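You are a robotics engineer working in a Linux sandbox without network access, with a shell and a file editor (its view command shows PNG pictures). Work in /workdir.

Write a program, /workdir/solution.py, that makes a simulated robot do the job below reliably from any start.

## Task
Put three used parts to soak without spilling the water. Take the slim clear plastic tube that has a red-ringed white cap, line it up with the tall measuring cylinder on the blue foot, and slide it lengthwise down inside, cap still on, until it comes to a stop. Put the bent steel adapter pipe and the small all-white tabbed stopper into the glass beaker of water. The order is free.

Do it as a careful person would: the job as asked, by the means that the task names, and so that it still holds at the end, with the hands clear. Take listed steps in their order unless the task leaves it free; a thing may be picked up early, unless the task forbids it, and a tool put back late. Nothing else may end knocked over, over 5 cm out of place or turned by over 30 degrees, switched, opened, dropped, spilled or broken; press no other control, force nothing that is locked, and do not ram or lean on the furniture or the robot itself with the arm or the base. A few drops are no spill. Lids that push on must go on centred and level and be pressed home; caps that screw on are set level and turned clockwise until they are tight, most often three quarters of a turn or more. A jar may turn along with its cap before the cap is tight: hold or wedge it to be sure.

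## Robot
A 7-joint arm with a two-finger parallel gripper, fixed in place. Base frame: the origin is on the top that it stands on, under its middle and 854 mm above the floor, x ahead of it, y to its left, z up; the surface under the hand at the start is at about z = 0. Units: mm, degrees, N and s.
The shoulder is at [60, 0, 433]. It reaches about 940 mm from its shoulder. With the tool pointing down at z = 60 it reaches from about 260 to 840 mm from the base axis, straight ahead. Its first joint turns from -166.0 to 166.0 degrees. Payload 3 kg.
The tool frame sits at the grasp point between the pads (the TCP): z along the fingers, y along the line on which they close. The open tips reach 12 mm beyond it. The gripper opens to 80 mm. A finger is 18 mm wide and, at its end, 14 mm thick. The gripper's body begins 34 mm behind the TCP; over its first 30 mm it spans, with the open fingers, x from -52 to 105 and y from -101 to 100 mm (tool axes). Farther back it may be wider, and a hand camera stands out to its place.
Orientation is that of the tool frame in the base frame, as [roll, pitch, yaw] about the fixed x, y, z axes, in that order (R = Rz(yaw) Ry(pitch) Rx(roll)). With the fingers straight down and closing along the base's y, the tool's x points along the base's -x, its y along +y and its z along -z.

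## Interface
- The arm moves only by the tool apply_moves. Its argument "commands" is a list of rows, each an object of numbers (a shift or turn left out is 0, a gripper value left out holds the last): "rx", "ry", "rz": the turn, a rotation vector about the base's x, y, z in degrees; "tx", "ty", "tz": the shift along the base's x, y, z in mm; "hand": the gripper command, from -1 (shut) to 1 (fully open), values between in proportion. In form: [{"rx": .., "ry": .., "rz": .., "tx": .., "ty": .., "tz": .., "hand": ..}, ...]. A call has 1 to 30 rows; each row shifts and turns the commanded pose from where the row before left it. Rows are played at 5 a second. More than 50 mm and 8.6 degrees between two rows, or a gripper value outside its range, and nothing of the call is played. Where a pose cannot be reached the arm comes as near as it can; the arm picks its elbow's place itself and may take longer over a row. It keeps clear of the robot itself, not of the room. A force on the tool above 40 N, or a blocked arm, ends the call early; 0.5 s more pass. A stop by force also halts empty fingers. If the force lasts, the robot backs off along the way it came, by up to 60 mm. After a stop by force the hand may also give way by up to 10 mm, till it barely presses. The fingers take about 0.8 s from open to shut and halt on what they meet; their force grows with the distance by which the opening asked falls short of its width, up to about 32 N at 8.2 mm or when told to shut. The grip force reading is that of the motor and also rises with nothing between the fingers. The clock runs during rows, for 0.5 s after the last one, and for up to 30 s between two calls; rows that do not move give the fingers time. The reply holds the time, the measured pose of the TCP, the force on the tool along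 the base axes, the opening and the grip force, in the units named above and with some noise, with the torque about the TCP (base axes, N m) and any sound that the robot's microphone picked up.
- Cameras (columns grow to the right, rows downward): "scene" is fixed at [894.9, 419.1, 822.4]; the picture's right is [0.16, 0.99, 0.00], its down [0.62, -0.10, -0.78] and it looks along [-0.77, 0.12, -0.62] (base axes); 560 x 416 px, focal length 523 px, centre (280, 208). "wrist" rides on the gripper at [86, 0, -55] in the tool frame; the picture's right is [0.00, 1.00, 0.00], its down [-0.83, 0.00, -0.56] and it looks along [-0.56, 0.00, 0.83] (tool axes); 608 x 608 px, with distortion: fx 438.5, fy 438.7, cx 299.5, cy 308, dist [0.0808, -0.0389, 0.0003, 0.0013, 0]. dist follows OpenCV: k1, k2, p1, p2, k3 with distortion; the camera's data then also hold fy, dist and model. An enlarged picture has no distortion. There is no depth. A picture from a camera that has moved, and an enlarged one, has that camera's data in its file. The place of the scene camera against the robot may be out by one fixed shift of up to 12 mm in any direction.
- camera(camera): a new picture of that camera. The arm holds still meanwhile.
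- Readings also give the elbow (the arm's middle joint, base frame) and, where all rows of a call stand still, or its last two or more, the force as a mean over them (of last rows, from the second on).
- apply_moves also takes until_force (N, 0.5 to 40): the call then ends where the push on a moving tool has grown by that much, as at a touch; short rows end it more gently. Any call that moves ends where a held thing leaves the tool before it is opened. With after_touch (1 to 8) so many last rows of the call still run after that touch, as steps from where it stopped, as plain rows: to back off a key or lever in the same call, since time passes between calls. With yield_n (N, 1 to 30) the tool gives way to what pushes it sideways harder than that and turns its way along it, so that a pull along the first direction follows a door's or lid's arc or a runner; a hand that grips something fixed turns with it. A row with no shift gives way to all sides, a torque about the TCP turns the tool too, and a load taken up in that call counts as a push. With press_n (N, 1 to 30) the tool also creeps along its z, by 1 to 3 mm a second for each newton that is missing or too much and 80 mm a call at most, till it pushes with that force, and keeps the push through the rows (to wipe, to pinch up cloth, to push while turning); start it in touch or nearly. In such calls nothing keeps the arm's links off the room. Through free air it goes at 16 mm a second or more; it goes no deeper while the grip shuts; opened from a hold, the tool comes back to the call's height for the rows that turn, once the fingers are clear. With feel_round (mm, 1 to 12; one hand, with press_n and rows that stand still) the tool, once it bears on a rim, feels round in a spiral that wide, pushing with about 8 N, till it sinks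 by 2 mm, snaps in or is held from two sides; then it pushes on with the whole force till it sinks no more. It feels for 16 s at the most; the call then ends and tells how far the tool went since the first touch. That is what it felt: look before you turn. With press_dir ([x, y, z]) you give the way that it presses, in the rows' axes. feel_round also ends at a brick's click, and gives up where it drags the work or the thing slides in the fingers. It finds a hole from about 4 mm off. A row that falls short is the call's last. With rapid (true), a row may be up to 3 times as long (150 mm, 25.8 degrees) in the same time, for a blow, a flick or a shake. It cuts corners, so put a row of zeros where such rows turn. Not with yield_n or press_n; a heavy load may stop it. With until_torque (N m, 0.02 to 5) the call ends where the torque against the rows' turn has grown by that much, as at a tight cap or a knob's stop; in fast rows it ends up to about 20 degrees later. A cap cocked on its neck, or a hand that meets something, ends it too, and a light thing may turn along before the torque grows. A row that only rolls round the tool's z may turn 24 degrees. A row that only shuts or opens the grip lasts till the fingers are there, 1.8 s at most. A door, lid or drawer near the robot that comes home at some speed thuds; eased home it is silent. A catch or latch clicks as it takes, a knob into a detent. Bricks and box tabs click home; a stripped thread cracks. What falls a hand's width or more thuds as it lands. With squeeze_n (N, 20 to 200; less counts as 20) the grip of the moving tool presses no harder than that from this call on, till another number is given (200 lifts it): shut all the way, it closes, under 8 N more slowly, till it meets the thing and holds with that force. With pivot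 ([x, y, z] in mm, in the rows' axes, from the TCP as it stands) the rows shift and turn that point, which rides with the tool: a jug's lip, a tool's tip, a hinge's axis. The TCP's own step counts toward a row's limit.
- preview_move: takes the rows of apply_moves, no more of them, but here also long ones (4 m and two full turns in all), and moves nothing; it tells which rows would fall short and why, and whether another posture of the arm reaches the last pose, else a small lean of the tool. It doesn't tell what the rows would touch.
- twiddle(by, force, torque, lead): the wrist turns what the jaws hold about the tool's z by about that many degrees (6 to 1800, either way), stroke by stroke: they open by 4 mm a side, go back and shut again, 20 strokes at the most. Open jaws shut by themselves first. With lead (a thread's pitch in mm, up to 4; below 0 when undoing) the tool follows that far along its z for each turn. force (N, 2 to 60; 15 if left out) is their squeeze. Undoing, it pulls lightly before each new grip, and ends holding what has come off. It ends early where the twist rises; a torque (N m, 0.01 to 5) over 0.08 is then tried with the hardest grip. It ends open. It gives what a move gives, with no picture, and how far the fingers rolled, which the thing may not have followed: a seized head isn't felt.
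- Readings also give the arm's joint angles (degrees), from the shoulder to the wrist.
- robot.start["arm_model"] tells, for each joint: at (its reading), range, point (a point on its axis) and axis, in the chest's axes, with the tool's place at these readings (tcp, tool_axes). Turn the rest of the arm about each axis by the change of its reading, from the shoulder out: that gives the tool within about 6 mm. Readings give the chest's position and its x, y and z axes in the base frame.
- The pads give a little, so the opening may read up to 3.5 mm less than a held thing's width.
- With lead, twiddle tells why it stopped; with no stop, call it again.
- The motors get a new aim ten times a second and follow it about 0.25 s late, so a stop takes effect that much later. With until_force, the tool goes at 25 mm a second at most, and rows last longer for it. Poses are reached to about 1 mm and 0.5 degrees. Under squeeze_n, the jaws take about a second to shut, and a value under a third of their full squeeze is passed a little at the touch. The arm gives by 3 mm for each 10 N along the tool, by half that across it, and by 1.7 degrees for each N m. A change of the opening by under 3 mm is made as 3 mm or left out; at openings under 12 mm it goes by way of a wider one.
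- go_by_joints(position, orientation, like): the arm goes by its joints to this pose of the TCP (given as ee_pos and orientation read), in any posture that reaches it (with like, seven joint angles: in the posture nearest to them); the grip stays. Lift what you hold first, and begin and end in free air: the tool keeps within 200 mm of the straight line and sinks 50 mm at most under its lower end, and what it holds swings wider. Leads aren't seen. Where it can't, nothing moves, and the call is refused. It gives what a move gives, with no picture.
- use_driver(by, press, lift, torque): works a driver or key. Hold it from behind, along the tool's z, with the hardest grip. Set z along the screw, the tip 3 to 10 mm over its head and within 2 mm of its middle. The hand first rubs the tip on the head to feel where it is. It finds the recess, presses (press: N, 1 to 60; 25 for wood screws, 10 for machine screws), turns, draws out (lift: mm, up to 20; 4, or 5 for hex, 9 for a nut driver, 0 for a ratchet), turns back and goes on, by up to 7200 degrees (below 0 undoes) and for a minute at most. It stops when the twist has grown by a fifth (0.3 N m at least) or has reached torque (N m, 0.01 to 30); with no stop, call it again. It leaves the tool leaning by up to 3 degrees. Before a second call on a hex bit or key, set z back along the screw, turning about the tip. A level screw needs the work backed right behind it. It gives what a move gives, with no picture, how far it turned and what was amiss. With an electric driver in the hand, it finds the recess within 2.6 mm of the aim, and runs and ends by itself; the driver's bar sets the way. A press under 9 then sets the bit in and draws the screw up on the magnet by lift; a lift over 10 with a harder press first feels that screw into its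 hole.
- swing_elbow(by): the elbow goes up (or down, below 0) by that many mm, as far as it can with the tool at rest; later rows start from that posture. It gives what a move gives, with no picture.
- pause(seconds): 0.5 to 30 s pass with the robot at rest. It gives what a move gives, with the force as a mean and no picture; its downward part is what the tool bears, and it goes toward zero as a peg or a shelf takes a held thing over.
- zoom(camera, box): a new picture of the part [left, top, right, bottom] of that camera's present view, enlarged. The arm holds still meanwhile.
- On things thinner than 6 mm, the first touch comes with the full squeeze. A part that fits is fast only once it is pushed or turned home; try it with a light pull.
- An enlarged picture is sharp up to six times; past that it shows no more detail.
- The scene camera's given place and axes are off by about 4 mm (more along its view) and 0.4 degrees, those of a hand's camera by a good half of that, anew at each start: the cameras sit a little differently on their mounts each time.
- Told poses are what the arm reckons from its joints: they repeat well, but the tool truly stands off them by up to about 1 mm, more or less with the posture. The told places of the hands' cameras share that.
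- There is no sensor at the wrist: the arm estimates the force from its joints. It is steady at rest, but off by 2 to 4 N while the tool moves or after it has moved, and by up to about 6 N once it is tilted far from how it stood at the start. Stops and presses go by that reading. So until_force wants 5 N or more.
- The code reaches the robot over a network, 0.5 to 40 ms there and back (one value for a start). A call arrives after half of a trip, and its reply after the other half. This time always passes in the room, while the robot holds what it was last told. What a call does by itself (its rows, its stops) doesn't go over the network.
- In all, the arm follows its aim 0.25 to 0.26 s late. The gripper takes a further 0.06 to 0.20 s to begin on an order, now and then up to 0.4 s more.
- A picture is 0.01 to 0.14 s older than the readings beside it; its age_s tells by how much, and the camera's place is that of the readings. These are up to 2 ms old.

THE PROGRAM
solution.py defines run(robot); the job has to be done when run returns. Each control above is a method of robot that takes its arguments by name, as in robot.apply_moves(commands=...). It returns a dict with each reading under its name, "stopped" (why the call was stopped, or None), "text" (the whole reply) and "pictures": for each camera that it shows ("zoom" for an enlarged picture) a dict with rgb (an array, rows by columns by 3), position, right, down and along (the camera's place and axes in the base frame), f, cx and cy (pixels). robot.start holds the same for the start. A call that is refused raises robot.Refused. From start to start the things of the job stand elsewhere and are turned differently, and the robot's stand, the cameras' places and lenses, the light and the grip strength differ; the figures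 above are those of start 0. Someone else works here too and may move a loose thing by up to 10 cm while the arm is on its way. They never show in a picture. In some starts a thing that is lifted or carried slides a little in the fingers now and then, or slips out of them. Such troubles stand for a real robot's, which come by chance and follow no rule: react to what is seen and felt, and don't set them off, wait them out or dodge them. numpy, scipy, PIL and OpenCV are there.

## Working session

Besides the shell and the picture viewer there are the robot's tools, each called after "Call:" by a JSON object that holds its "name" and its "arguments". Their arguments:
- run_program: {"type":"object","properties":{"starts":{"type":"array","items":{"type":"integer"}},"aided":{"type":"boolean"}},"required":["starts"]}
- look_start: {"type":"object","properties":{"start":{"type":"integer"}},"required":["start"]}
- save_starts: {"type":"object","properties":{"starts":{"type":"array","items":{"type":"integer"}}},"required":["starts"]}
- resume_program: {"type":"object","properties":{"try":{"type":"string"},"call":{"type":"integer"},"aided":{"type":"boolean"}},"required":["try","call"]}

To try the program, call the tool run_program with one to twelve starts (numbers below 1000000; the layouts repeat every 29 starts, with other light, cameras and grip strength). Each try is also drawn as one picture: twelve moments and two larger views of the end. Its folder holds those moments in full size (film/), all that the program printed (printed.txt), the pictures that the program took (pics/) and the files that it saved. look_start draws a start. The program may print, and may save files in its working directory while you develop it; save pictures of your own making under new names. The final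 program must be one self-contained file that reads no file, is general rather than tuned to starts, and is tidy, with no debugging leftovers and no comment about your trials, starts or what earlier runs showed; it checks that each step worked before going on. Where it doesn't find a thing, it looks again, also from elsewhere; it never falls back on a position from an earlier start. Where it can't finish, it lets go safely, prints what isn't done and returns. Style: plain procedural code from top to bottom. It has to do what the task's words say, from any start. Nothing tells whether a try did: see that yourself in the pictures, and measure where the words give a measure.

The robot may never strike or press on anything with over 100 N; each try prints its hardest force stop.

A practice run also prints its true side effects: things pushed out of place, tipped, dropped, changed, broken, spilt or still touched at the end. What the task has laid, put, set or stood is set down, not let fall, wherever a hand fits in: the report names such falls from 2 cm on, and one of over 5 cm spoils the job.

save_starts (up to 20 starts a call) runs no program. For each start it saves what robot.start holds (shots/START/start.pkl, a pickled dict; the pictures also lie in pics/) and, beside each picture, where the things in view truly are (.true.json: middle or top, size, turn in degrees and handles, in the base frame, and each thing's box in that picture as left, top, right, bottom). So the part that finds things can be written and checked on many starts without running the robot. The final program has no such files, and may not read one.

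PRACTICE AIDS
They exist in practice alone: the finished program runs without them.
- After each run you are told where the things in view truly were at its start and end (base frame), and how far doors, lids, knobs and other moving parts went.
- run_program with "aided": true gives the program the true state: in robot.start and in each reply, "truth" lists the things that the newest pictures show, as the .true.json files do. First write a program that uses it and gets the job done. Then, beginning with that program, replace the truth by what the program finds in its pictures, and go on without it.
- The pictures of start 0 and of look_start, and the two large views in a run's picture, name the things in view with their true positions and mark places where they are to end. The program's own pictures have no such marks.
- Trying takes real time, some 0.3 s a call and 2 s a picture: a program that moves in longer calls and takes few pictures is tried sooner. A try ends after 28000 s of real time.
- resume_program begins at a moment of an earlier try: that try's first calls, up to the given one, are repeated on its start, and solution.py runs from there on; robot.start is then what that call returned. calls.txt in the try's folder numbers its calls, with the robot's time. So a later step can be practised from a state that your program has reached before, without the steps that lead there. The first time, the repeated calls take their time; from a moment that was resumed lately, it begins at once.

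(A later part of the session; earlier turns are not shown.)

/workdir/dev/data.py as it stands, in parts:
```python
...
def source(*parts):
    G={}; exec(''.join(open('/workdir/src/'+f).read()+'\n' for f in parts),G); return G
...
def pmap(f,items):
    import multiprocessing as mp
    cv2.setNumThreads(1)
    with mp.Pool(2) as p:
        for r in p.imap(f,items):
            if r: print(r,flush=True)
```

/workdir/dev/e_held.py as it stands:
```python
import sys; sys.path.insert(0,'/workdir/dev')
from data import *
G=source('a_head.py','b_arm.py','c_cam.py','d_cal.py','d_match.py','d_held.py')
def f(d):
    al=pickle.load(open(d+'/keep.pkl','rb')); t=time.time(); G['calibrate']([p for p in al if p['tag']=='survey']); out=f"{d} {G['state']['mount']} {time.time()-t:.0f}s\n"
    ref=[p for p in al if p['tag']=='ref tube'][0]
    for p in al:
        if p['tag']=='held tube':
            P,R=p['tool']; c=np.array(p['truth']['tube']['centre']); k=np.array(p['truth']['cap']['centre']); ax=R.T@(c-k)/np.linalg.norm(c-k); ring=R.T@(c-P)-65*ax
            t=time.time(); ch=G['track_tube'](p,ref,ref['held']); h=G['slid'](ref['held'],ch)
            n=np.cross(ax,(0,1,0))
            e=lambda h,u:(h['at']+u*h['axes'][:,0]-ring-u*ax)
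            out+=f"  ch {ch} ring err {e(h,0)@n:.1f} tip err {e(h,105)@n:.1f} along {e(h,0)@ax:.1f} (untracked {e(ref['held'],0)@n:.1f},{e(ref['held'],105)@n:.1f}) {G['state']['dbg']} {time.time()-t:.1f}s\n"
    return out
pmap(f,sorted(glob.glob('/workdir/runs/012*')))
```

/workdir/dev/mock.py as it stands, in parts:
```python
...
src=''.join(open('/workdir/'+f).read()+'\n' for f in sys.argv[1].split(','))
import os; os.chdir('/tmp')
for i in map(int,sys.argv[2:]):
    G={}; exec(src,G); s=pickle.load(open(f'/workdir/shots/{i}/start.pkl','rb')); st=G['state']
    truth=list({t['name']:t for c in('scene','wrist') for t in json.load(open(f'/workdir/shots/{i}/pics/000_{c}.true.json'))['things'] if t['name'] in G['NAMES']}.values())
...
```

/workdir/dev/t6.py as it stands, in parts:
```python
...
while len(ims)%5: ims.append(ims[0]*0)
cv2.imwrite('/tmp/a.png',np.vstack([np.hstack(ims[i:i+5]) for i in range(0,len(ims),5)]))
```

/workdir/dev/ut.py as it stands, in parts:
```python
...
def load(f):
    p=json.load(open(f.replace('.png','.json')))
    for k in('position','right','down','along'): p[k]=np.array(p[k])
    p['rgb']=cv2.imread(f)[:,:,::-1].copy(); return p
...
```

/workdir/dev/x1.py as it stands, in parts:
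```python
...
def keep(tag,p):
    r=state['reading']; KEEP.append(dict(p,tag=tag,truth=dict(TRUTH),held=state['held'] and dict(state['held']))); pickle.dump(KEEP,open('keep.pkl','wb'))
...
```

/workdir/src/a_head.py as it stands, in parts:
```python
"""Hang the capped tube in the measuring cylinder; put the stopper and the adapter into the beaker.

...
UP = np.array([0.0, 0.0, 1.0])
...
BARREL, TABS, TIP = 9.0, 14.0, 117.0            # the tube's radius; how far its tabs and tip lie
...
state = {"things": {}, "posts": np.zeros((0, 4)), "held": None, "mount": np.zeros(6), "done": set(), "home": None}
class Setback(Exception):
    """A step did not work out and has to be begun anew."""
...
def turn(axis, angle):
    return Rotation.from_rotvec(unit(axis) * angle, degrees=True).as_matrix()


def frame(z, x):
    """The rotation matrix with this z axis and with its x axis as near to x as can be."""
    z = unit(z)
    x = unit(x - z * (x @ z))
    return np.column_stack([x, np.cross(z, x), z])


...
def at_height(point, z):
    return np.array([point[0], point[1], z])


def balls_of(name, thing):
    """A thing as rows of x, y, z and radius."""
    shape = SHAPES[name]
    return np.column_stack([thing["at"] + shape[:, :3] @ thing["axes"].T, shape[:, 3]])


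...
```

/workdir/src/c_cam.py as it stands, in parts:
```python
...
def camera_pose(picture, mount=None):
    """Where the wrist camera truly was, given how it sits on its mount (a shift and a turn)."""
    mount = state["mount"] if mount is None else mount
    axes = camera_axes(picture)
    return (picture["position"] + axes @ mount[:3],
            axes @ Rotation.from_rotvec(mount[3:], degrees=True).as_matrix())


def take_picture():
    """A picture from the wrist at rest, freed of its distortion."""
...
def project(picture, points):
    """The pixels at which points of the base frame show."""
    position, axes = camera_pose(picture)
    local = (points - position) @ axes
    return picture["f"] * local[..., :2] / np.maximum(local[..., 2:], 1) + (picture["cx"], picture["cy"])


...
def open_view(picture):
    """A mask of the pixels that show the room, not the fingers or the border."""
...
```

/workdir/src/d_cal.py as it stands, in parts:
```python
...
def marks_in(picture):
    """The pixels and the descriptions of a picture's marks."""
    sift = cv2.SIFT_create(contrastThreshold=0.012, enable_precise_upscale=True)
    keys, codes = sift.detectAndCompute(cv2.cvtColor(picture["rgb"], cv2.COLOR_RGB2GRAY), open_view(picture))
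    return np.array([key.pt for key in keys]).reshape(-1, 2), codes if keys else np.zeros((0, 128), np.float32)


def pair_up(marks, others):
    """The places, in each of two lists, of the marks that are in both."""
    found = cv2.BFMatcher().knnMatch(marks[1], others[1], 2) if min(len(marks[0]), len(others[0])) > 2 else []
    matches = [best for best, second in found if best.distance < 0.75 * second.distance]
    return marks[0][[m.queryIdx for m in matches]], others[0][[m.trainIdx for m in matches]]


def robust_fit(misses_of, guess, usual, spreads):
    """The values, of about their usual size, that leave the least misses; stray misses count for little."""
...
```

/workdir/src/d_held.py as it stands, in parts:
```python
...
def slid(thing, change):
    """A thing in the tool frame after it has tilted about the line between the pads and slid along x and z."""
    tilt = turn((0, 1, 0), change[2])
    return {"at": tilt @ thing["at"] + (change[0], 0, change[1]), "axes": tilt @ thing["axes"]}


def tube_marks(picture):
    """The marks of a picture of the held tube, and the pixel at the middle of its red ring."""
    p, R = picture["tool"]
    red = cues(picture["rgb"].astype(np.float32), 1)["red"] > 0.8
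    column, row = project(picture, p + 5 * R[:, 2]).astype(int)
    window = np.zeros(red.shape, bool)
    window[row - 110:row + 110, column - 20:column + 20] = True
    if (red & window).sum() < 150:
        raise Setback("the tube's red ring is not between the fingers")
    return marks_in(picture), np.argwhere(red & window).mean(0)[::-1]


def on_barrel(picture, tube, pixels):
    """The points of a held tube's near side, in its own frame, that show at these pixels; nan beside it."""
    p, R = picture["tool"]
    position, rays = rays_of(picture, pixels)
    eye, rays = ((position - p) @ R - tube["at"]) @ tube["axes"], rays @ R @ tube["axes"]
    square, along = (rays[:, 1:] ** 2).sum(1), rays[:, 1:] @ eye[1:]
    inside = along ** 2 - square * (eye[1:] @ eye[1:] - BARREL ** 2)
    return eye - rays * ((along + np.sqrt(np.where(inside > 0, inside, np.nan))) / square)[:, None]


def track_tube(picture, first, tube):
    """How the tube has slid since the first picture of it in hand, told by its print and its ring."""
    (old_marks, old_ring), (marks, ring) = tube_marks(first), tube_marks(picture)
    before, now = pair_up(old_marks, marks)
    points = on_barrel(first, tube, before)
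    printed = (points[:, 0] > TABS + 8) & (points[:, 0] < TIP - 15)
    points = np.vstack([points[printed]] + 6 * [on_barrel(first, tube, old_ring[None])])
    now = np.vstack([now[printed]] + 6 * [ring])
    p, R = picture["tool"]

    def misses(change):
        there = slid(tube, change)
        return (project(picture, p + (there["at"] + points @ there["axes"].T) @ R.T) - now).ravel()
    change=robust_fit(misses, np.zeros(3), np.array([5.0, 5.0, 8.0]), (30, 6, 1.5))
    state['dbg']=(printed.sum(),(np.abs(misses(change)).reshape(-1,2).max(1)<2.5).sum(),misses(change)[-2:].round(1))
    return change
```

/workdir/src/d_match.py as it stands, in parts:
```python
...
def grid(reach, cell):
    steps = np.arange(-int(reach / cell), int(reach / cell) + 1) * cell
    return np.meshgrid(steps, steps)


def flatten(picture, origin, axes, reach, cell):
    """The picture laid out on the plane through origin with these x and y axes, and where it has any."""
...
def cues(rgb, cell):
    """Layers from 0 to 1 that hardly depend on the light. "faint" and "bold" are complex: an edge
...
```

```bash
cd /workdir; python3 - <<'EOF'
s=open('src/d_held.py').read()
a=s.index('def tube_marks'); b=s.index('def on_barrel')
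s=s[:a]+s[b:]
a=s.index('def track_tube')
s=s[:a]+'''def track_tube(picture, first, tube):
    """How the tube has slid since the first picture of it in hand, told by the marks on its barrel."""
    before, now = pair_up(marks_in(first), marks_in(picture))
    points = on_barrel(first, tube, before)
    printed = (points[:, 0] > U0) & (points[:, 0] < TIP - 15)
    points, now = points[printed], now[printed]
    p, R = picture["tool"]

    def misses(change):
        there = slid(tube, change)
        return (project(picture, p + (there["at"] + points @ there["axes"].T) @ R.T) - now).ravel()
    change=robust_fit(misses, np.zeros(3), np.array([5.0, 5.0, 8.0]), (30, 6, 1.5, 0.7))
    ok=np.abs(misses(change)).reshape(-1,2).max(1)<2.5
    state['dbg']=(printed.sum(),ok.sum(),points[ok,0].min(initial=99).round(),points[ok,0].max(initial=0).round())
    return change
U0=22
'''
open('src/d_held.py','w').write(s)
EOF
python3 dev/e_held.py | sed 's/np.int64//g;s/np.float64//g'
```

```text
/workdir/runs/012_start0 [-0.69 -4.25 -0.34  0.09 -0.08 -0.12] 3s
  ch [-0.16 -0.07 -0.22] ring err -0.1 tip err 0.5 along -0.5 (untracked -0.0,0.2) ((118), (106), (31.0), (81.0)) 0.2s
  ch [0.02 0.13 0.17] ring err -0.1 tip err -0.2 along -0.3 (untracked -0.2,-0.0) ((106), (89), (32.0), (81.0)) 0.2s
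  ch [-0.13 -0.71 -0.24] ring err -1.3 tip err -1.2 along -0.3 (untracked -0.6,-0.9) ((84), (60), (32.0), (77.0)) 0.2s
  ch [0.49 0.88 6.53] ring err 0.3 tip err 0.6 along -0.1 (untracked -0.6,11.6) ((99), (26), (32.0), (75.0)) 0.2s
  ch [0.57 1.17 6.66] ring err 0.2 tip err -0.6 along -0.6 (untracked -1.0,10.3) ((80), (63), (32.0), (81.0)) 0.2s
  ch [0.71 0.51 7.1 ] ring err -0.2 tip err -2.0 along -0.7 (untracked -0.8,10.3) ((88), (72), (37.0), (81.0)) 0.2s
  ch [-3.35  0.87 11.46] ring err -0.6 tip err 0.4 along -0.6 (untracked -0.9,21.0) ((37), (12), (48.0), (72.0)) 0.2s
  ch [-5.55 -0.5   8.45] ring err -2.8 tip err 3.3 along -3.0 (untracked -1.3,20.2) ((37), (24), (55.0), (81.0)) 0.2s
  ch [-2.85  0.48 11.96] ring err -0.9 tip err -1.4 along -0.3 (untracked -0.9,20.4) ((42), (26), (54.0), (81.0)) 0.2s
  ch [-2.73 -9.42 17.42] ring err -12.4 tip err 0.6 along -1.7 (untracked -2.8,40.8) ((15), (0), (99.0), (0.0)) 0.2s
  ch [-1.31  0.25 -0.07] ring err -3.0 tip err 40.1 along -4.4 (untracked -2.7,40.2) ((3), (0), (99.0), (0.0)) 0.2s
  ch [ 1.98  2.54 -7.34] ring err -0.4 tip err 55.9 along -2.5 (untracked -3.5,41.0) ((7), (0), (99.0), (0.0)) 0.2s

/workdir/runs/012_start13 [ 0.9  -0.42  0.33 -0.21 -0.12  0.05] 2s
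  ch [ 0.1   0.11 -0.05] ring err 0.2 tip err 0.4 along 0.1 (untracked 0.1,0.3) ((74), (60), (22.0), (80.0)) 0.3s
  ch [ 0.48  0.11 -0.31] ring err -0.5 tip err 0.0 along 0.2 (untracked -0.4,-0.4) ((39), (38), (32.0), (80.0)) 0.3s
  ch [ 0.99 -1.1  -0.83] ring err -1.3 tip err 0.2 along -0.8 (untracked 0.1,0.1) ((40), (34), (24.0), (68.0)) 0.2s
  ch [-0.83  1.41  6.4 ] ring err -0.7 tip err 0.5 along -0.3 (untracked -1.9,11.0) ((49), (0), (99.0), (0.0)) 0.2s
  ch [-0.59  0.99  6.1 ] ring err -0.8 tip err 0.6 along -0.8 (untracked -1.5,11.0) ((30), (0), (99.0), (0.0)) 0.2s
  ch [ 0.42 -1.77  4.06] ring err -2.5 tip err 1.4 along -0.9 (untracked -0.5,10.9) ((31), (0), (99.0), (0.0)) 0.2s
  ch [-3.45  1.53 13.22] ring err 0.6 tip err -1.8 along -0.2 (untracked -1.1,20.6) ((36), (12), (31.0), (45.0)) 0.2s
  ch [-3.75  0.87 12.15] ring err -0.0 tip err -0.1 along -0.3 (untracked -1.3,20.8) ((25), (0), (99.0), (0.0)) 0.2s
  ch [  1.22 -11.34  10.15] ring err -12.8 tip err -9.5 along 0.3 (untracked -1.0,20.7) ((24), (8), (57.0), (60.0)) 0.2s
  ch [ 0.54  1.98 24.74] ring err -0.4 tip err 1.5 along -0.6 (untracked -1.0,44.6) ((20), (0), (99.0), (0.0)) 0.2s
  ch [ 0.87  2.01 24.9 ] ring err -0.3 tip err -0.1 along -0.3 (untracked -0.9,43.5) ((22), (0), (99.0), (0.0)) 0.2s
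  ch [ 4.55  2.06 30.91] ring err -0.1 tip err -11.5 along 4.1 (untracked 0.0,43.9) ((13), (0), (99.0), (0.0)) 0.2s

/workdir/runs/012_start21 [ 0.3  -0.99  0.58  0.02  0.05 -0.16] 2s
  ch [-0.04 -0.44 -0.24] ring err -0.5 tip err 0.1 along 0.0 (untracked -0.2,-0.0) ((26), (19), (32.0), (75.0)) 0.2s
  ch [ 0.31 -0.44 -0.64] ring err -1.5 tip err 1.1 along -0.1 (untracked -1.0,0.4) ((21), (15), (31.0), (78.0)) 0.2s
  ch [ 0.42 -0.42 -0.89] ring err -0.7 tip err 1.7 along -0.2 (untracked -0.2,0.6) ((13), (11), (37.0), (59.0)) 0.2s
  ch [-1.33 -0.25  5.63] ring err -0.7 tip err 0.0 along -0.6 (untracked -0.7,10.3) ((22), (16), (29.0), (60.0)) 0.2s
  ch [-1.16 -0.94  4.13] ring err -1.5 tip err 1.4 along -0.7 (untracked -0.9,9.5) ((18), (9), (31.0), (58.0)) 0.2s
  ch [ 1.32 -5.23  0.14] ring err -5.8 tip err 6.0 along -1.0 (untracked -0.4,11.6) ((13), (5), (50.0), (59.0)) 0.2s
  ch [ -3.65   6.03 -13.11] ring err 4.2 tip err -1.3 along 0.4 (untracked -3.5,-32.7) ((13), (3), (36.0), (39.0)) 0.2s
  ch [ -2.48   4.41 -14.8 ] ring err 2.4 tip err -0.6 along 0.8 (untracked -3.4,-33.2) ((7), (0), (99.0), (0.0)) 0.2s
  ch [ -2.56   5.18 -13.88] ring err 3.3 tip err -1.1 along 1.1 (untracked -3.1,-32.5) ((5), (2), (35.0), (40.0)) 0.2s
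  ch [0.24 2.46 9.63] ring err 5.4 tip err 28.2 along -5.8 (untracked 3.3,43.0) ((14), (0), (99.0), (0.0)) 0.2s
  ch [ 4.68 -2.24 21.18] ring err -0.9 tip err 0.2 along -0.7 (untracked 2.9,41.9) ((14), (0), (99.0), (0.0)) 0.2s
  ch [ 5.85 -0.58 23.15] ring err 1.4 tip err -2.3 along 0.9 (untracked 4.0,41.8) ((9), (0), (99.0), (0.0)) 0.2s

/workdir/runs/012_start28 [ 0.37  0.12 -4.36  0.14  0.03 -0.17] 3s
  ch [ -1.99   9.07 -13.85] ring err -3.3 tip err 6.3 along -1.2 (untracked -13.0,-28.8) ((25), (12), (31.0), (56.0)) 0.2s
  ch [ -1.21   7.27 -15.53] ring err -4.3 tip err 6.3 along -0.7 (untracked -12.2,-29.9) ((14), (3), (35.0), (56.0)) 0.2s
  ch [ -2.49  11.23 -10.35] ring err 0.2 tip err 0.6 along 0.1 (untracked -11.6,-30.1) ((25), (4), (31.0), (40.0)) 0.2s
```

```bash
cd /workdir; cat > src/d_held.py <<'EOF'
# ---------------------------------------------------------------- the part in hand

def held_edges():
    """A picture whose colours are replaced by its edges."""
    picture = take_picture()
    return edges_of(picture)


def edges_of(picture):
    bold = cues(picture["rgb"].astype(np.float32), 1)["bold"] * (open_view(picture) > 0)
    return dict(picture, edges=np.dstack([bold.real, bold.imag]).astype(np.float32))


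def face_of(name, held, margin=(0, 0)):
    """A grid of points, in the tool frame, over the side of a held part that the camera sees."""
    low, high, lift = FACES[name]
    u, v = np.meshgrid(*(np.arange(a - m, b + m, FINE) for a, b, m in zip(low, high, margin)))
    return held["at"] + np.dstack([u, v, np.full(u.shape, lift)]) @ held["axes"].T


def edges_on(picture, points):
    p, R = picture["tool"]
    return cv2.remap(picture["edges"], project(picture, p + points @ R.T).astype(np.float32), None, cv2.INTER_LINEAR)


def note_looks(name, held, picture):
    face = face_of(name, held)
    balls = balls_of(name, held)
    on_it = (np.linalg.norm(face[..., None, :] - balls[:, :3], axis=3) < balls[:, 3] + 2 + FACES[name][2] / 2).any(2)
    return edges_on(picture, face) * (on_it & (np.linalg.norm(face, axis=2) > 18))[..., None]


def track(name, held, looks, picture):
    margin = np.array([16.0, 1.6])

    def trial(tilt, drop):
        R = turn((0, 1, 0), tilt)
        there = {"at": R @ (held["at"] + drop * held["axes"][:, 2]), "axes": R @ held["axes"]}
        likeness = cv2.matchTemplate(edges_on(picture, face_of(name, there, margin)), looks, cv2.TM_CCORR_NORMED)
        _, best, _, place = cv2.minMaxLoc(likeness)
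        there["at"] += there["axes"][:, :2] @ (FINE * np.array(place) - margin)
        return best, tilt, drop, there
    best = (0, 0, 0)
    for tilts, drops in ((np.arange(-45, 46, 3), np.arange(-16, 17, 2)), (np.arange(-3, 3.1, 1),) * 2, (np.arange(-0.8, 0.9, 0.4),) * 2):
        trials = [trial(best[1] + tilt, best[2] + drop) for tilt, drop in product(tilts, drops)]
        if len(tilts)>20: state['dbg']=trials
        best = max(trials, key=lambda t: t[0])
    return best
FINE=0.4
FACES={"tube": ((24, -7), (86, 7), 8.0), "adapter": ((-44, -9), (48, 44), 0.0)}
EOF
cat > dev/e_held.py <<'EOF'
import sys; sys.path.insert(0,'/workdir/dev')
from data import *
G=source('a_head.py','b_arm.py','c_cam.py','d_cal.py','d_match.py','d_held.py')
name=sys.argv[1]
def f(d):
    al=pickle.load(open(d+'/keep.pkl','rb')); t=time.time(); G['calibrate']([p for p in al if p['tag']=='survey']); out=f"{d}\n"
    ref=[p for p in al if p['tag']=='ref '+name]
    if not ref: return
    ref=ref[0]; H=ref['held']; looks=G['note_looks'](name,H,G['edges_of'](ref)); P,R=ref['tool']; c0=H['axes'].T@(R.T@(ref['truth'][name]['centre']-P)-H['at'])
    for p in al:
        if p['tag']=='held '+name:
            P,R=p['tool']; c=np.array(p['truth'][name]['centre'])
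            t=time.time(); s,tilt,drop,h=G['track'](name,H,looks,G['edges_of'](p))
            other=max(x[0] for x in G['state']['dbg'] if abs(x[1]-tilt)>12)
            out+=f"  {s:.2f}/{other:.2f} tilt {tilt:.1f} drop {drop:.1f}"
            if name=='tube':
                k=np.array(p['truth']['cap']['centre']); ax=R.T@(c-k)/np.linalg.norm(c-k); ring=R.T@(c-P)-65*ax; n=np.cross(ax,(0,1,0))
                e=lambda h,u:(h['at']+u*h['axes'][:,0]-ring-u*ax)
                out+=f" err ring {e(h,0)@n:.1f} tip {e(h,105)@n:.1f} along {e(h,0)@ax:.1f} y {e(h,55)[1]:.1f} (raw {e(H,0)@n:.0f},{e(H,105)@n:.0f})"
            else: out+=f" err {h['at']+h['axes']@c0-R.T@(c-P)} raw {H['at']+H['axes']@c0-R.T@(c-P)}"
            out+=f" {time.time()-t:.1f}s\n"
    return out
pmap(f,sorted(glob.glob('/workdir/runs/012*')))
EOF
OMP_NUM_THREADS=1 python3 dev/e_held.py tube; OMP_NUM_THREADS=1 python3 dev/e_held.py adapter
```

```text
/workdir/runs/012_start0
  0.71/0.46 tilt 0.0 drop 0.0 err ring -0.0 tip 0.2 along -0.4 y -0.4 (raw -0,0) 1.1s
  0.80/0.40 tilt 0.0 drop 0.0 err ring -0.2 tip -0.0 along -0.3 y -0.2 (raw -0,-0) 1.1s
  0.80/0.38 tilt 0.2 drop 0.4 err ring -1.0 tip -1.7 along -0.1 y -0.4 (raw -1,-1) 1.1s
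  0.74/0.38 tilt 5.8 drop -0.4 err ring -0.2 tip 1.4 along -0.5 y -0.2 (raw -1,12) 1.1s
  0.81/0.33 tilt 6.6 drop -1.0 err ring 0.0 tip -0.7 along -0.7 y 0.0 (raw -1,10) 1.1s
  0.72/0.38 tilt 6.6 drop 0.0 err ring -0.8 tip -1.7 along -0.9 y -0.2 (raw -1,10) 1.1s
  0.54/0.31 tilt 11.8 drop 0.0 err ring -0.8 tip -0.4 along -0.4 y -0.2 (raw -1,21) 1.1s
  0.55/0.30 tilt 11.4 drop -0.4 err ring -0.8 tip -0.1 along -1.3 y -0.5 (raw -1,20) 1.1s
  0.51/0.25 tilt 11.8 drop 0.6 err ring -1.4 tip -1.6 along -0.6 y -0.4 (raw -1,20) 1.1s
  0.28/0.19 tilt 34.4 drop -15.4 err ring 13.0 tip -5.0 along -2.8 y 0.3 (raw -3,41) 1.0s
  0.26/0.20 tilt 30.8 drop -9.2 err ring 8.5 tip -3.7 along -17.9 y 0.7 (raw -3,40) 1.0s
  0.27/0.21 tilt 30.4 drop -9.4 err ring 7.0 tip -2.7 along -12.7 y 0.5 (raw -4,41) 1.0s

/workdir/runs/012_start13
  0.78/0.49 tilt -1.0 drop 1.4 err ring -1.2 tip 0.8 along -0.0 y -0.2 (raw 0,0) 1.0s
  0.70/0.47 tilt -1.0 drop 1.0 err ring -1.3 tip 0.5 along 0.2 y 0.2 (raw -0,-0) 1.0s
  0.64/0.43 tilt 0.0 drop 0.4 err ring -0.3 tip -0.3 along -0.6 y -0.3 (raw 0,0) 1.0s
  0.49/0.47 tilt 17.0 drop -7.0 err ring 3.7 tip -14.4 along 2.1 y 0.1 (raw -2,11) 1.0s
  0.51/0.42 tilt 3.6 drop 1.0 err ring -2.8 tip 3.2 along -1.2 y -0.2 (raw -2,11) 1.0s
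  0.41/0.30 tilt 10.2 drop -3.6 err ring 2.4 tip -4.9 along 0.0 y -0.4 (raw -0,11) 1.0s
  0.64/0.41 tilt 11.6 drop -1.6 err ring -0.2 tip 0.4 along -0.7 y -0.1 (raw -1,21) 1.0s
  0.57/0.40 tilt 11.2 drop -1.6 err ring -0.4 tip 1.3 along -0.7 y -0.9 (raw -1,21) 1.0s
  0.36/0.22 tilt 15.0 drop -3.0 err ring 1.2 tip -4.5 along 0.3 y 0.2 (raw -1,21) 1.0s
  0.51/0.35 tilt 26.6 drop -2.2 err ring -0.3 tip -1.8 along 0.1 y 0.4 (raw -1,45) 1.0s
  0.52/0.35 tilt 28.0 drop -3.0 err ring 0.5 tip -5.0 along 0.6 y 0.4 (raw -1,44) 1.0s
  0.48/0.30 tilt 25.4 drop -1.4 err ring 0.0 tip -1.2 along 0.3 y -0.4 (raw 0,44) 1.0s

/workdir/runs/012_start21
  0.67/0.47 tilt 1.4 drop -2.4 err ring 2.1 tip -0.3 along 0.4 y -0.6 (raw -0,-0) 1.0s
  0.66/0.42 tilt -1.0 drop 1.0 err ring -1.9 tip 1.3 along -0.1 y -0.5 (raw -1,0) 1.0s
  0.65/0.49 tilt 1.0 drop -2.0 err ring 1.8 tip 0.7 along 0.2 y 0.1 (raw -0,1) 1.0s
  0.64/0.48 tilt 3.4 drop 1.2 err ring -2.1 tip 2.6 along -1.0 y -0.4 (raw -1,10) 1.0s
  0.55/0.43 tilt 3.0 drop 2.0 err ring -3.1 tip 1.8 along -0.8 y 0.0 (raw -1,10) 1.0s
  0.48/0.36 tilt 5.6 drop -0.6 err ring -0.2 tip 1.6 along -0.6 y -0.8 (raw -0,12) 1.0s
  0.60/0.43 tilt -17.6 drop -0.4 err ring -1.9 tip 0.8 along -0.8 y -0.2 (raw -3,-33) 1.0s
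  0.60/0.44 tilt -17.6 drop -0.4 err ring -1.8 tip 0.2 along -0.0 y 0.1 (raw -3,-33) 1.0s
  0.59/0.46 tilt -18.2 drop 0.6 err ring -2.5 tip 1.1 along 0.1 y -0.2 (raw -3,-32) 1.0s
  0.61/0.45 tilt 21.4 drop 3.6 err ring -1.2 tip 0.3 along -1.1 y -1.1 (raw 3,43) 1.1s
  0.58/0.41 tilt 19.6 drop 4.8 err ring -2.6 tip 1.4 along -0.9 y -1.1 (raw 3,42) 1.0s
  0.60/0.38 tilt 21.8 drop 2.2 err ring 0.7 tip -0.5 along 0.3 y -0.8 (raw 4,42) 1.1s

/workdir/runs/012_start28
  0.60/0.40 tilt -7.6 drop -15.0 err ring 2.3 tip 0.4 along -0.4 y 0.1 (raw -13,-29) 1.0s
  0.59/0.42 tilt -7.6 drop -14.6 err ring 2.7 tip -1.1 along 0.3 y 0.0 (raw -12,-30) 1.0s
  0.63/0.37 tilt -8.0 drop -14.4 err ring 3.1 tip -0.8 along 0.6 y -0.2 (raw -12,-30) 1.0s

/workdir/runs/012_start0
  0.84/0.75 tilt 1.0 drop -1.0 err [-0.1  -0.54  0.33] raw [ 0.06 -0.14 -0.08] 2.7s
  0.66/0.61 tilt -3.0 drop 4.0 err [ 1.7  -0.68 -1.49] raw [ 0.11 -0.28  0.09] 2.8s
  0.68/0.63 tilt -1.4 drop 2.4 err [ 1.48 -0.23 -1.03] raw [ 0.25  0.17 -0.01] 2.8s
  0.81/0.70 tilt 6.0 drop -0.6 err [-0.45 -0.58 -0.89] raw [-3.47 -0.18  0.51] 2.6s
  0.69/0.66 tilt -1.0 drop 8.0 err [ 3.02 -0.98 -3.92] raw [-3.28 -0.58  0.43] 2.6s
  0.65/0.60 tilt 3.6 drop 2.4 err [ 0.79 -0.83 -1.55] raw [-3.57 -0.42  0.81] 2.6s
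  0.76/0.69 tilt 9.6 drop 1.8 err [-0.51 -0.96 -1.1 ] raw [-8.72 -0.15  2.51] 2.6s
  0.69/0.65 tilt 3.6 drop 8.8 err [ 2.82 -0.49 -3.39] raw [-8.24  0.32  1.96] 2.6s
  0.59/0.57 tilt 15.0 drop -2.0 err [-1.53 -0.64 -1.91] raw [-8.37  0.17  1.97] 2.6s
  0.59/0.50 tilt 31.4 drop -11.4 err [-5.01  0.4   5.84] raw [-5.52 -0.43 10.82] 2.5s
  0.56/0.48 tilt 30.4 drop -9.8 err [-4.89 -0.05  4.52] raw [-6.06 -0.47 10.56] 2.5s
  0.60/0.53 tilt 31.6 drop -5.6 err [-5.   -0.15 -0.18] raw [-6.44  0.22 10.61] 2.6s

/workdir/runs/012_start13
  0.79/0.65 tilt -1.0 drop 1.4 err [ 0.72 -0.2  -0.14] raw [0.1  0.2  0.49] 2.8s
  0.71/0.67 tilt 1.0 drop -0.6 err [-0.08 -0.7  -0.  ] raw [-0.18 -0.3  -0.08] 2.7s
  0.50/0.48 tilt 1.0 drop -6.0 err [-1.09  1.91  5.47] raw [0.28 0.32 0.12] 2.7s
  0.71/0.61 tilt 7.0 drop -2.0 err [-0.97 -0.49  0.97] raw [-2.22 -0.09  2.56] 2.6s
  0.70/0.61 tilt 3.4 drop 1.6 err [ 0.54 -0.99 -0.14] raw [-1.94 -0.59  2.66] 2.6s
  0.54/0.50 tilt 7.4 drop 0.2 err [-0.47 -0.68 -1.89] raw [-2.13 -0.28  2.11] 2.6s
  0.70/0.57 tilt 15.0 drop -4.6 err [-1.75 -0.62  1.04] raw [-6.43 -0.61  3.81] 2.6s
  0.64/0.52 tilt 11.0 drop 0.6 err [-0.4  -1.01 -1.64] raw [-6.21 -0.21  3.76] 2.6s
  0.57/0.50 tilt 12.4 drop 2.0 err [-0.8  -1.28 -4.12] raw [-6.49 -0.49  3.62] 2.6s
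  0.53/0.43 tilt 27.0 drop -6.8 err [-3.57 -0.13  2.63] raw [-3.64 -0.51  9.77] 2.5s
  0.52/0.43 tilt 27.4 drop -6.4 err [-3.88 -0.89  2.74] raw [-4.02 -0.88 10.47] 2.5s
  0.42/0.37 tilt 33.4 drop -6.4 err [-2.62 -1.88 -0.51] raw [-3.52 -0.26 10.  ] 2.6s
```

```bash
cd /workdir; python3 - <<'EOF'
s=open('src/d_held.py').read()
s=s.replace('''    bold = cues(picture["rgb"].astype(np.float32), 1)["bold"] * (open_view(picture) > 0)
    return dict(picture, edges=np.dstack([bold.real, bold.imag]).astype(np.float32))''','''    layers = cues(picture["rgb"].astype(np.float32), 0.5)
    ink = layers["line"] - cv2.GaussianBlur(layers["line"], (0, 0), SB)
    edges = np.dstack([WB*layers["bold"].real, WB*layers["bold"].imag, WL*ink]) * (open_view(picture) > 0)[..., None]
    return dict(picture, edges=edges.astype(np.float32))''')
s=s.replace('margin = np.array([16.0, 1.6])','margin = np.array([16.0, 2.8])')
s=s.replace('return best, tilt, drop, there','return best - PEN * np.hypot(tilt, drop), tilt, drop, there')
s+='import os\nWB,WL,SB,PEN,FINE=map(float,os.environ["P"].split())\n'
open('src/d_held.py','w').write(s)
s=open('dev/e_held.py').read()
s=s.replace('''out+=f"  {s:.2f}/{other:.2f} tilt {tilt:.1f} drop {drop:.1f}"''','''out+=f" |{s:.2f}/{other:.2f}"''').replace('''f" err ring {e(h,0)@n:.1f} tip {e(h,105)@n:.1f} along {e(h,0)@ax:.1f} y {e(h,55)[1]:.1f} (raw {e(H,0)@n:.0f},{e(H,105)@n:.0f})"''','''f" {e(h,0)@n:.1f} {e(h,105)@n:.1f}"''')
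s=s.replace('''out+=f" err {h['at']+h['axes']@c0-R.T@(c-P)} raw {H['at']+H['axes']@c0-R.T@(c-P)}"''','''out+=f" t{tilt:.0f} d{drop:.0f} e{np.linalg.norm(h['at']+h['axes']@c0-R.T@(c-P)):.0f}"''').replace('''            out+=f" {time.time()-t:.1f}s\\n"\n''','').replace('out=f"{d}\\n"','out=d[-2:]')
open('dev/e_held.py','w').write(s)
EOF
export OMP_NUM_THREADS=1; for P in "0 1 4 0 .4" "0 1 4 0.001 .25" "0.3 1 4 0.001 .25"; do echo $P; P=$P python3 dev/e_held.py tube; done;  for P in "1 0 4 0.002 .5" "1 2 4 0.002 .5"; do echo $P; P=$P python3 dev/e_held.py adapter; done
```

```text
0 1 4 0 .4
t0 |0.73/0.31 0.4 -0.1 |0.90/0.21 -0.2 -0.0 |0.87/0.30 -1.0 -1.7 |0.76/0.30 -0.0 1.2 |0.90/0.25 0.0 -0.7 |0.88/0.24 -0.8 -1.7 |0.44/0.22 -0.8 -0.8 |0.49/0.26 -0.8 -0.8 |0.38/0.19 -2.6 0.9 |0.22/0.17 0.4 -19.4 |0.18/0.14 1.0 -6.5 |0.20/0.14 0.9 -5.9
13 |0.87/0.54 -1.2 0.8 |0.86/0.53 -1.3 0.5 |0.71/0.46 0.5 -0.2 |0.63/0.58 -4.0 2.4 |0.66/0.46 2.1 -5.1 |0.55/0.40 -2.4 0.9 |0.78/0.43 -0.4 0.5 |0.59/0.42 0.6 0.4 |0.53/0.33 -0.7 0.2 |0.62/0.34 0.4 -4.1 |0.63/0.33 0.1 -2.5 |0.62/0.30 0.2 -1.4
21 |0.77/0.49 -2.1 1.0 |0.70/0.50 -1.9 1.3 |0.70/0.43 2.3 0.1 |0.69/0.46 -2.1 2.6 |0.67/0.42 -3.1 1.8 |0.57/0.35 -1.0 1.2 |0.73/0.45 -2.3 1.1 |0.71/0.47 -0.3 0.7 |0.62/0.46 -2.4 1.9 |0.69/0.35 -1.0 0.1 |0.67/0.36 -1.1 -1.1 |0.66/0.28 0.5 -0.3
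28 |0.67/0.44 2.3 1.2 |0.63/0.40 2.7 -0.4 |0.65/0.32 2.4 -0.8
0 1 4 0.001 .25
t0 |0.88/0.29 0.0 0.2 |0.84/0.28 -0.2 -0.0 |0.83/0.25 -1.6 -0.8 |0.78/0.33 -0.0 0.1 |0.78/0.31 -0.0 -1.5 |0.79/0.25 -1.2 -0.3 |0.52/0.23 -0.8 -0.1 |0.55/0.24 -0.8 -0.1 |0.52/0.21 -1.4 -1.6 |0.14/0.12 -4.2 -12.0 |0.13/0.11 -9.6 27.6 |0.13/0.13 6.5 -7.9
13 |0.89/0.52 -1.2 0.8 |0.82/0.48 0.0 -0.0 |0.79/0.50 -1.4 0.4 |0.74/0.48 -0.4 -0.2 |0.70/0.44 -0.9 0.7 |0.59/0.37 1.2 -1.3 |0.74/0.44 0.8 -1.6 |0.74/0.39 0.0 0.2 |0.50/0.28 0.7 -2.1 |0.62/0.29 0.2 -0.6 |0.57/0.27 -0.8 0.3 |0.58/0.31 0.0 -1.2
21 |0.90/0.53 -0.6 0.3 |0.87/0.50 -1.9 1.3 |0.73/0.43 0.8 0.8 |0.70/0.45 -2.3 1.3 |0.67/0.44 -2.1 1.0 |0.56/0.33 -0.2 0.9 |0.65/0.45 0.6 0.3 |0.63/0.43 0.6 -0.2 |0.64/0.45 0.6 0.9 |0.66/0.40 -1.0 0.9 |0.57/0.34 -2.1 4.5 |0.64/0.28 -0.1 1.2
28 |0.67/0.41 1.4 2.1 |0.64/0.39 0.4 2.0 |0.70/0.34 1.8 -0.3
0.3 1 4 0.001 .25
t0 |0.88/0.30 0.0 0.2 |0.83/0.28 -0.2 -0.0 |0.82/0.26 -1.6 -0.8 |0.78/0.33 -0.0 0.1 |0.77/0.31 -0.0 -1.5 |0.77/0.26 -1.2 -0.3 |0.53/0.24 -0.8 -0.1 |0.56/0.25 -0.8 -0.1 |0.51/0.22 -1.4 -1.6 |0.12/0.11 -4.9 17.8 |0.13/0.12 -5.0 20.3 |0.13/0.12 -7.1 21.4
13 |0.87/0.51 -1.2 0.8 |0.77/0.46 0.0 -0.0 |0.76/0.48 -1.8 0.8 |0.69/0.48 -0.4 -0.2 |0.64/0.47 -1.3 1.0 |0.55/0.35 1.2 -1.3 |0.70/0.44 0.8 -1.6 |0.72/0.39 0.0 0.2 |0.47/0.25 0.7 -2.1 |0.57/0.31 -0.7 1.4 |0.57/0.29 -0.3 -1.4 |0.53/0.30 0.0 -1.2
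21 |0.87/0.52 -0.6 0.3 |0.82/0.48 -1.9 1.3 |0.72/0.43 0.8 0.8 |0.68/0.45 -2.3 1.3 |0.65/0.43 -1.7 1.4 |0.54/0.33 -0.2 0.9 |0.62/0.44 0.2 0.7 |0.60/0.42 1.4 0.6 |0.62/0.44 0.6 0.9 |0.64/0.41 -1.0 0.9 |0.56/0.34 -1.8 3.3 |0.61/0.28 -0.1 1.2
28 |0.64/0.39 1.4 2.1 |0.62/0.39 1.8 0.6 |0.67/0.35 1.8 -0.3
1 0 4 0.002 .5
t0 |0.84/0.70 t-1 d1 e1 |0.66/0.55 t0 d0 e1 |0.67/0.59 t-1 d2 e1 |0.79/0.69 t2 d4 e3 |0.69/0.60 t2 d3 e2 |0.64/0.58 t1 d6 e4 |0.75/0.67 t7 d5 e3 |0.67/0.61 t5 d7 e3 |0.57/0.54 t11 d3 e4 |0.52/0.47 t30 d-10 e7 |0.49/0.44 t31 d-11 e8 |0.54/0.47 t26 d1 e6
13 |0.78/0.60 t-1 d1 e1 |0.71/0.59 t-1 d1 e1 |0.49/0.46 t0 d-0 e1 |0.70/0.58 t5 d-1 e1 |0.69/0.56 t4 d2 e2 |0.53/0.45 t6 d1 e2 |0.66/0.54 t14 d-4 e2 |0.62/0.48 t10 d1 e2 |0.54/0.46 t13 d2 e4 |0.48/0.40 t26 d-6 e4 |0.46/0.39 t26 d-5 e5 |0.35/0.33 t31 d-8 e5
1 2 4 0.002 .5
t0 |0.80/0.65 t-1 d2 e1 |0.57/0.45 t0 d0 e1 |0.53/0.46 t-1 d-1 e3 |0.74/0.63 t2 d4 e3 |0.58/0.50 t1 d5 e3 |0.52/0.46 t8 d1 e4 |0.69/0.61 t7 d5 e3 |0.57/0.51 t3 d9 e5 |0.51/0.45 t9 d5 e5 |0.44/0.39 t31 d-10 e7 |0.39/0.38 t-11 d-4 e23 |0.47/0.40 t28 d-2 e5
13 |0.72/0.54 t-1 d1 e1 |0.62/0.51 t-2 d2 e1 |0.46/0.39 t-0 d-1 e1 |0.63/0.50 t5 d0 e1 |0.60/0.49 t4 d3 e2 |0.48/0.39 t4 d0 e1 |0.61/0.49 t14 d-4 e2 |0.51/0.41 t10 d2 e2 |0.47/0.40 t12 d2 e4 |0.41/0.35 t26 d-6 e4 |0.37/0.33 t25 d-4 e4 |0.32/0.29 t31 d-8 e5
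```

```bash
cd /workdir; cat > src/d_held.py <<'EOF'
# ---------------------------------------------------------------- the part in hand

def fine_detail(picture):
    """A picture with a further layer that holds its edges and its print."""
    layers = cues(picture["rgb"].astype(np.float32), 0.5)
    ink = layers["line"] - cv2.GaussianBlur(layers["line"], (0, 0), 4)
    detail = np.dstack([layers["bold"].real, layers["bold"].imag, 2 * ink]) * (open_view(picture) > 0)[..., None]
    return dict(picture, detail=detail.astype(np.float32))


def face_of(name, held, margins=(0, 0)):
    """A grid of points, in the tool frame, over that side of a held part which the camera sees."""
    low, high, lift, cell = FACES[name]
    u, v = np.meshgrid(*(np.arange(a - margin, b + margin, cell) for a, b, margin in zip(low, high, margins)))
    return held["at"] + np.dstack([u, v, np.full(u.shape, lift)]) @ held["axes"].T


def detail_at(picture, points):
    p, R = picture["tool"]
    return cv2.remap(picture["detail"], project(picture, p + points @ R.T).astype(np.float32), None, cv2.INTER_LINEAR)


def note_looks(name, held, picture):
    """How a long part looks in the fingers while its place is still known from the grasp."""
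    face, balls = face_of(name, held), balls_of(name, held)
    on_it = (np.linalg.norm(face[..., None, :] - balls[:, :3], axis=3) < balls[:, 3] + 2 + FACES[name][2] / 2).any(2)
    return detail_at(fine_detail(picture), face) * (on_it & (np.linalg.norm(face, axis=2) > 18))[..., None]


def track(name, held, looks, picture):
    """Where a part lies in the fingers that has tilted or slid since it had these looks, and how well that fits."""
    picture, margins = fine_detail(picture), np.array([16.0, 2.5])

    def trial(tilt, drop):
        R = turn((0, 1, 0), tilt)
        there = {"at": R @ (held["at"] + drop * held["axes"][:, 2]), "axes": R @ held["axes"]}
        likeness = cv2.matchTemplate(detail_at(picture, face_of(name, there, margins)), looks, cv2.TM_CCORR_NORMED)
        _, best, _, place = cv2.minMaxLoc(likeness)
        there["at"] += there["axes"][:, :2] @ (FACES[name][3] * np.array(place) - margins)
        return best - np.hypot(tilt, drop) / 500, tilt, drop, there

    best = trial(0, 0)
    if best[0] < 0.7:
        for tilts, drops, step in ((45, 16, (3, 2)), (3, 3, (1, 1)), (0.8, 0.8, (0.4, 0.4))):
            changes = product(np.arange(-tilts, tilts + 0.1, step[0]), np.arange(-drops, drops + 0.1, step[1]))
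            best = max([trial(best[1] + tilt, best[2] + drop) for tilt, drop in changes], key=lambda tried: tried[0])
    return best[3], best[0]


def measure_held():
    """Bring the place of a long part in the fingers up to date; tell how far it has slid since last time."""
    held = state["held"]
    if held["name"] not in FACES:
        return 0
    there, likeness = track(held["name"], held["grasped"], held["looks"], take_picture())
    if likeness < 0.25:
        raise Setback(f"the {held['name']} has shifted too far in the fingers")
    slide = apart(held["name"], there, held)
    held.update(there)
    return slide


EOF
cat > src/d_find.py <<'EOF'
# ---------------------------------------------------------------- the lie of the land

def tall_points(first, second):
    """Points that stand well above the bench, from two pictures that were taken side by side."""
    eye, other_eye = camera_pose(first)[0], camera_pose(second)[0]
    axes, base, cell = frame(UP, other_eye - eye), np.linalg.norm(other_eye - eye), 1.5
    (left, seen), (right, also_seen) = (flatten(picture, at_height(eye, 0), axes, 750, cell) for picture in (first, second))
    left, right = (cv2.cvtColor(rgb, cv2.COLOR_RGB2GRAY) for rgb in (left, right))
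    matcher = cv2.StereoSGBM_create(-16, 96, 7, 400, 1600, 1, 0, 15, 100, 1)
    shift = matcher.compute(left.astype(np.uint8), right.astype(np.uint8)) / 16
    rows, columns = np.indices(shift.shape)
    also_seen = also_seen[rows, np.clip(columns - shift.astype(int), 0, len(shift) - 1)]
    edge = np.abs(cv2.Sobel(np.log(cv2.GaussianBlur(left, (0, 0), 1) + 10), -1, 1, 0)) > 0.3
    good = edge & (shift > 0) & (cv2.erode((seen & also_seen).astype(np.uint8), np.ones((11, 11))) > 0)
    u, v = grid(750, cell)
    ground = at_height(eye, 0) + np.column_stack([u[good], v[good]]) @ axes[:, :2].T
    points = eye + (ground - eye) * (base / (base + cell * shift[good]))[:, None]
    return points[points[:, 2] > 110]
EOF
cat > dev/e_tall.py <<'EOF'
import sys; sys.path.insert(0,'/workdir/dev')
from data import *
G=source('a_head.py','b_arm.py','c_cam.py','d_cal.py','d_match.py','d_find.py')
ims=[]
for d in sorted(glob.glob('/workdir/runs/012*')):
    al=[p for p in pickle.load(open(d+'/keep.pkl','rb')) if p['tag']=='survey']; G['calibrate'](al); t=time.time()
    pts=np.vstack([G['tall_points'](a,b) for a,b in zip(al[::2],al[1::2])]); print(len(pts),time.time()-t)
    im=np.zeros((700,700,3),np.uint8); px=lambda p:(int((p[0]+300)/2),int((1000-p[1])/2))
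    col=cv2.applyColorMap(np.clip((pts[:,2]-100)/300*255,0,255).astype(np.uint8),cv2.COLORMAP_JET)[:,0]
    for i in np.argsort(pts[:,2]): cv2.circle(im,px(pts[i]),1,col[i].tolist(),-1)
    for n,t in al[-1]['truth'].items():
        if n in('tube','cylinder','beaker','stopper','adapter') or 'carton' in n: cv2.circle(im,px(t['centre']),3,(255,255,255),1); cv2.putText(im,n[:5],px(np.array(t['centre'])+(20,0,0)),0,.4,(255,255,255))
    ims.append(im)
cv2.imwrite('/tmp/a.png',np.vstack([np.hstack(ims[:2]),np.hstack(ims[2:])]))
EOF
python3 dev/e_tall.py
```

```text
10910 1.4480175971984863
5858 1.430757999420166
13492 1.4433181285858154
11246 1.5274772644042969
```

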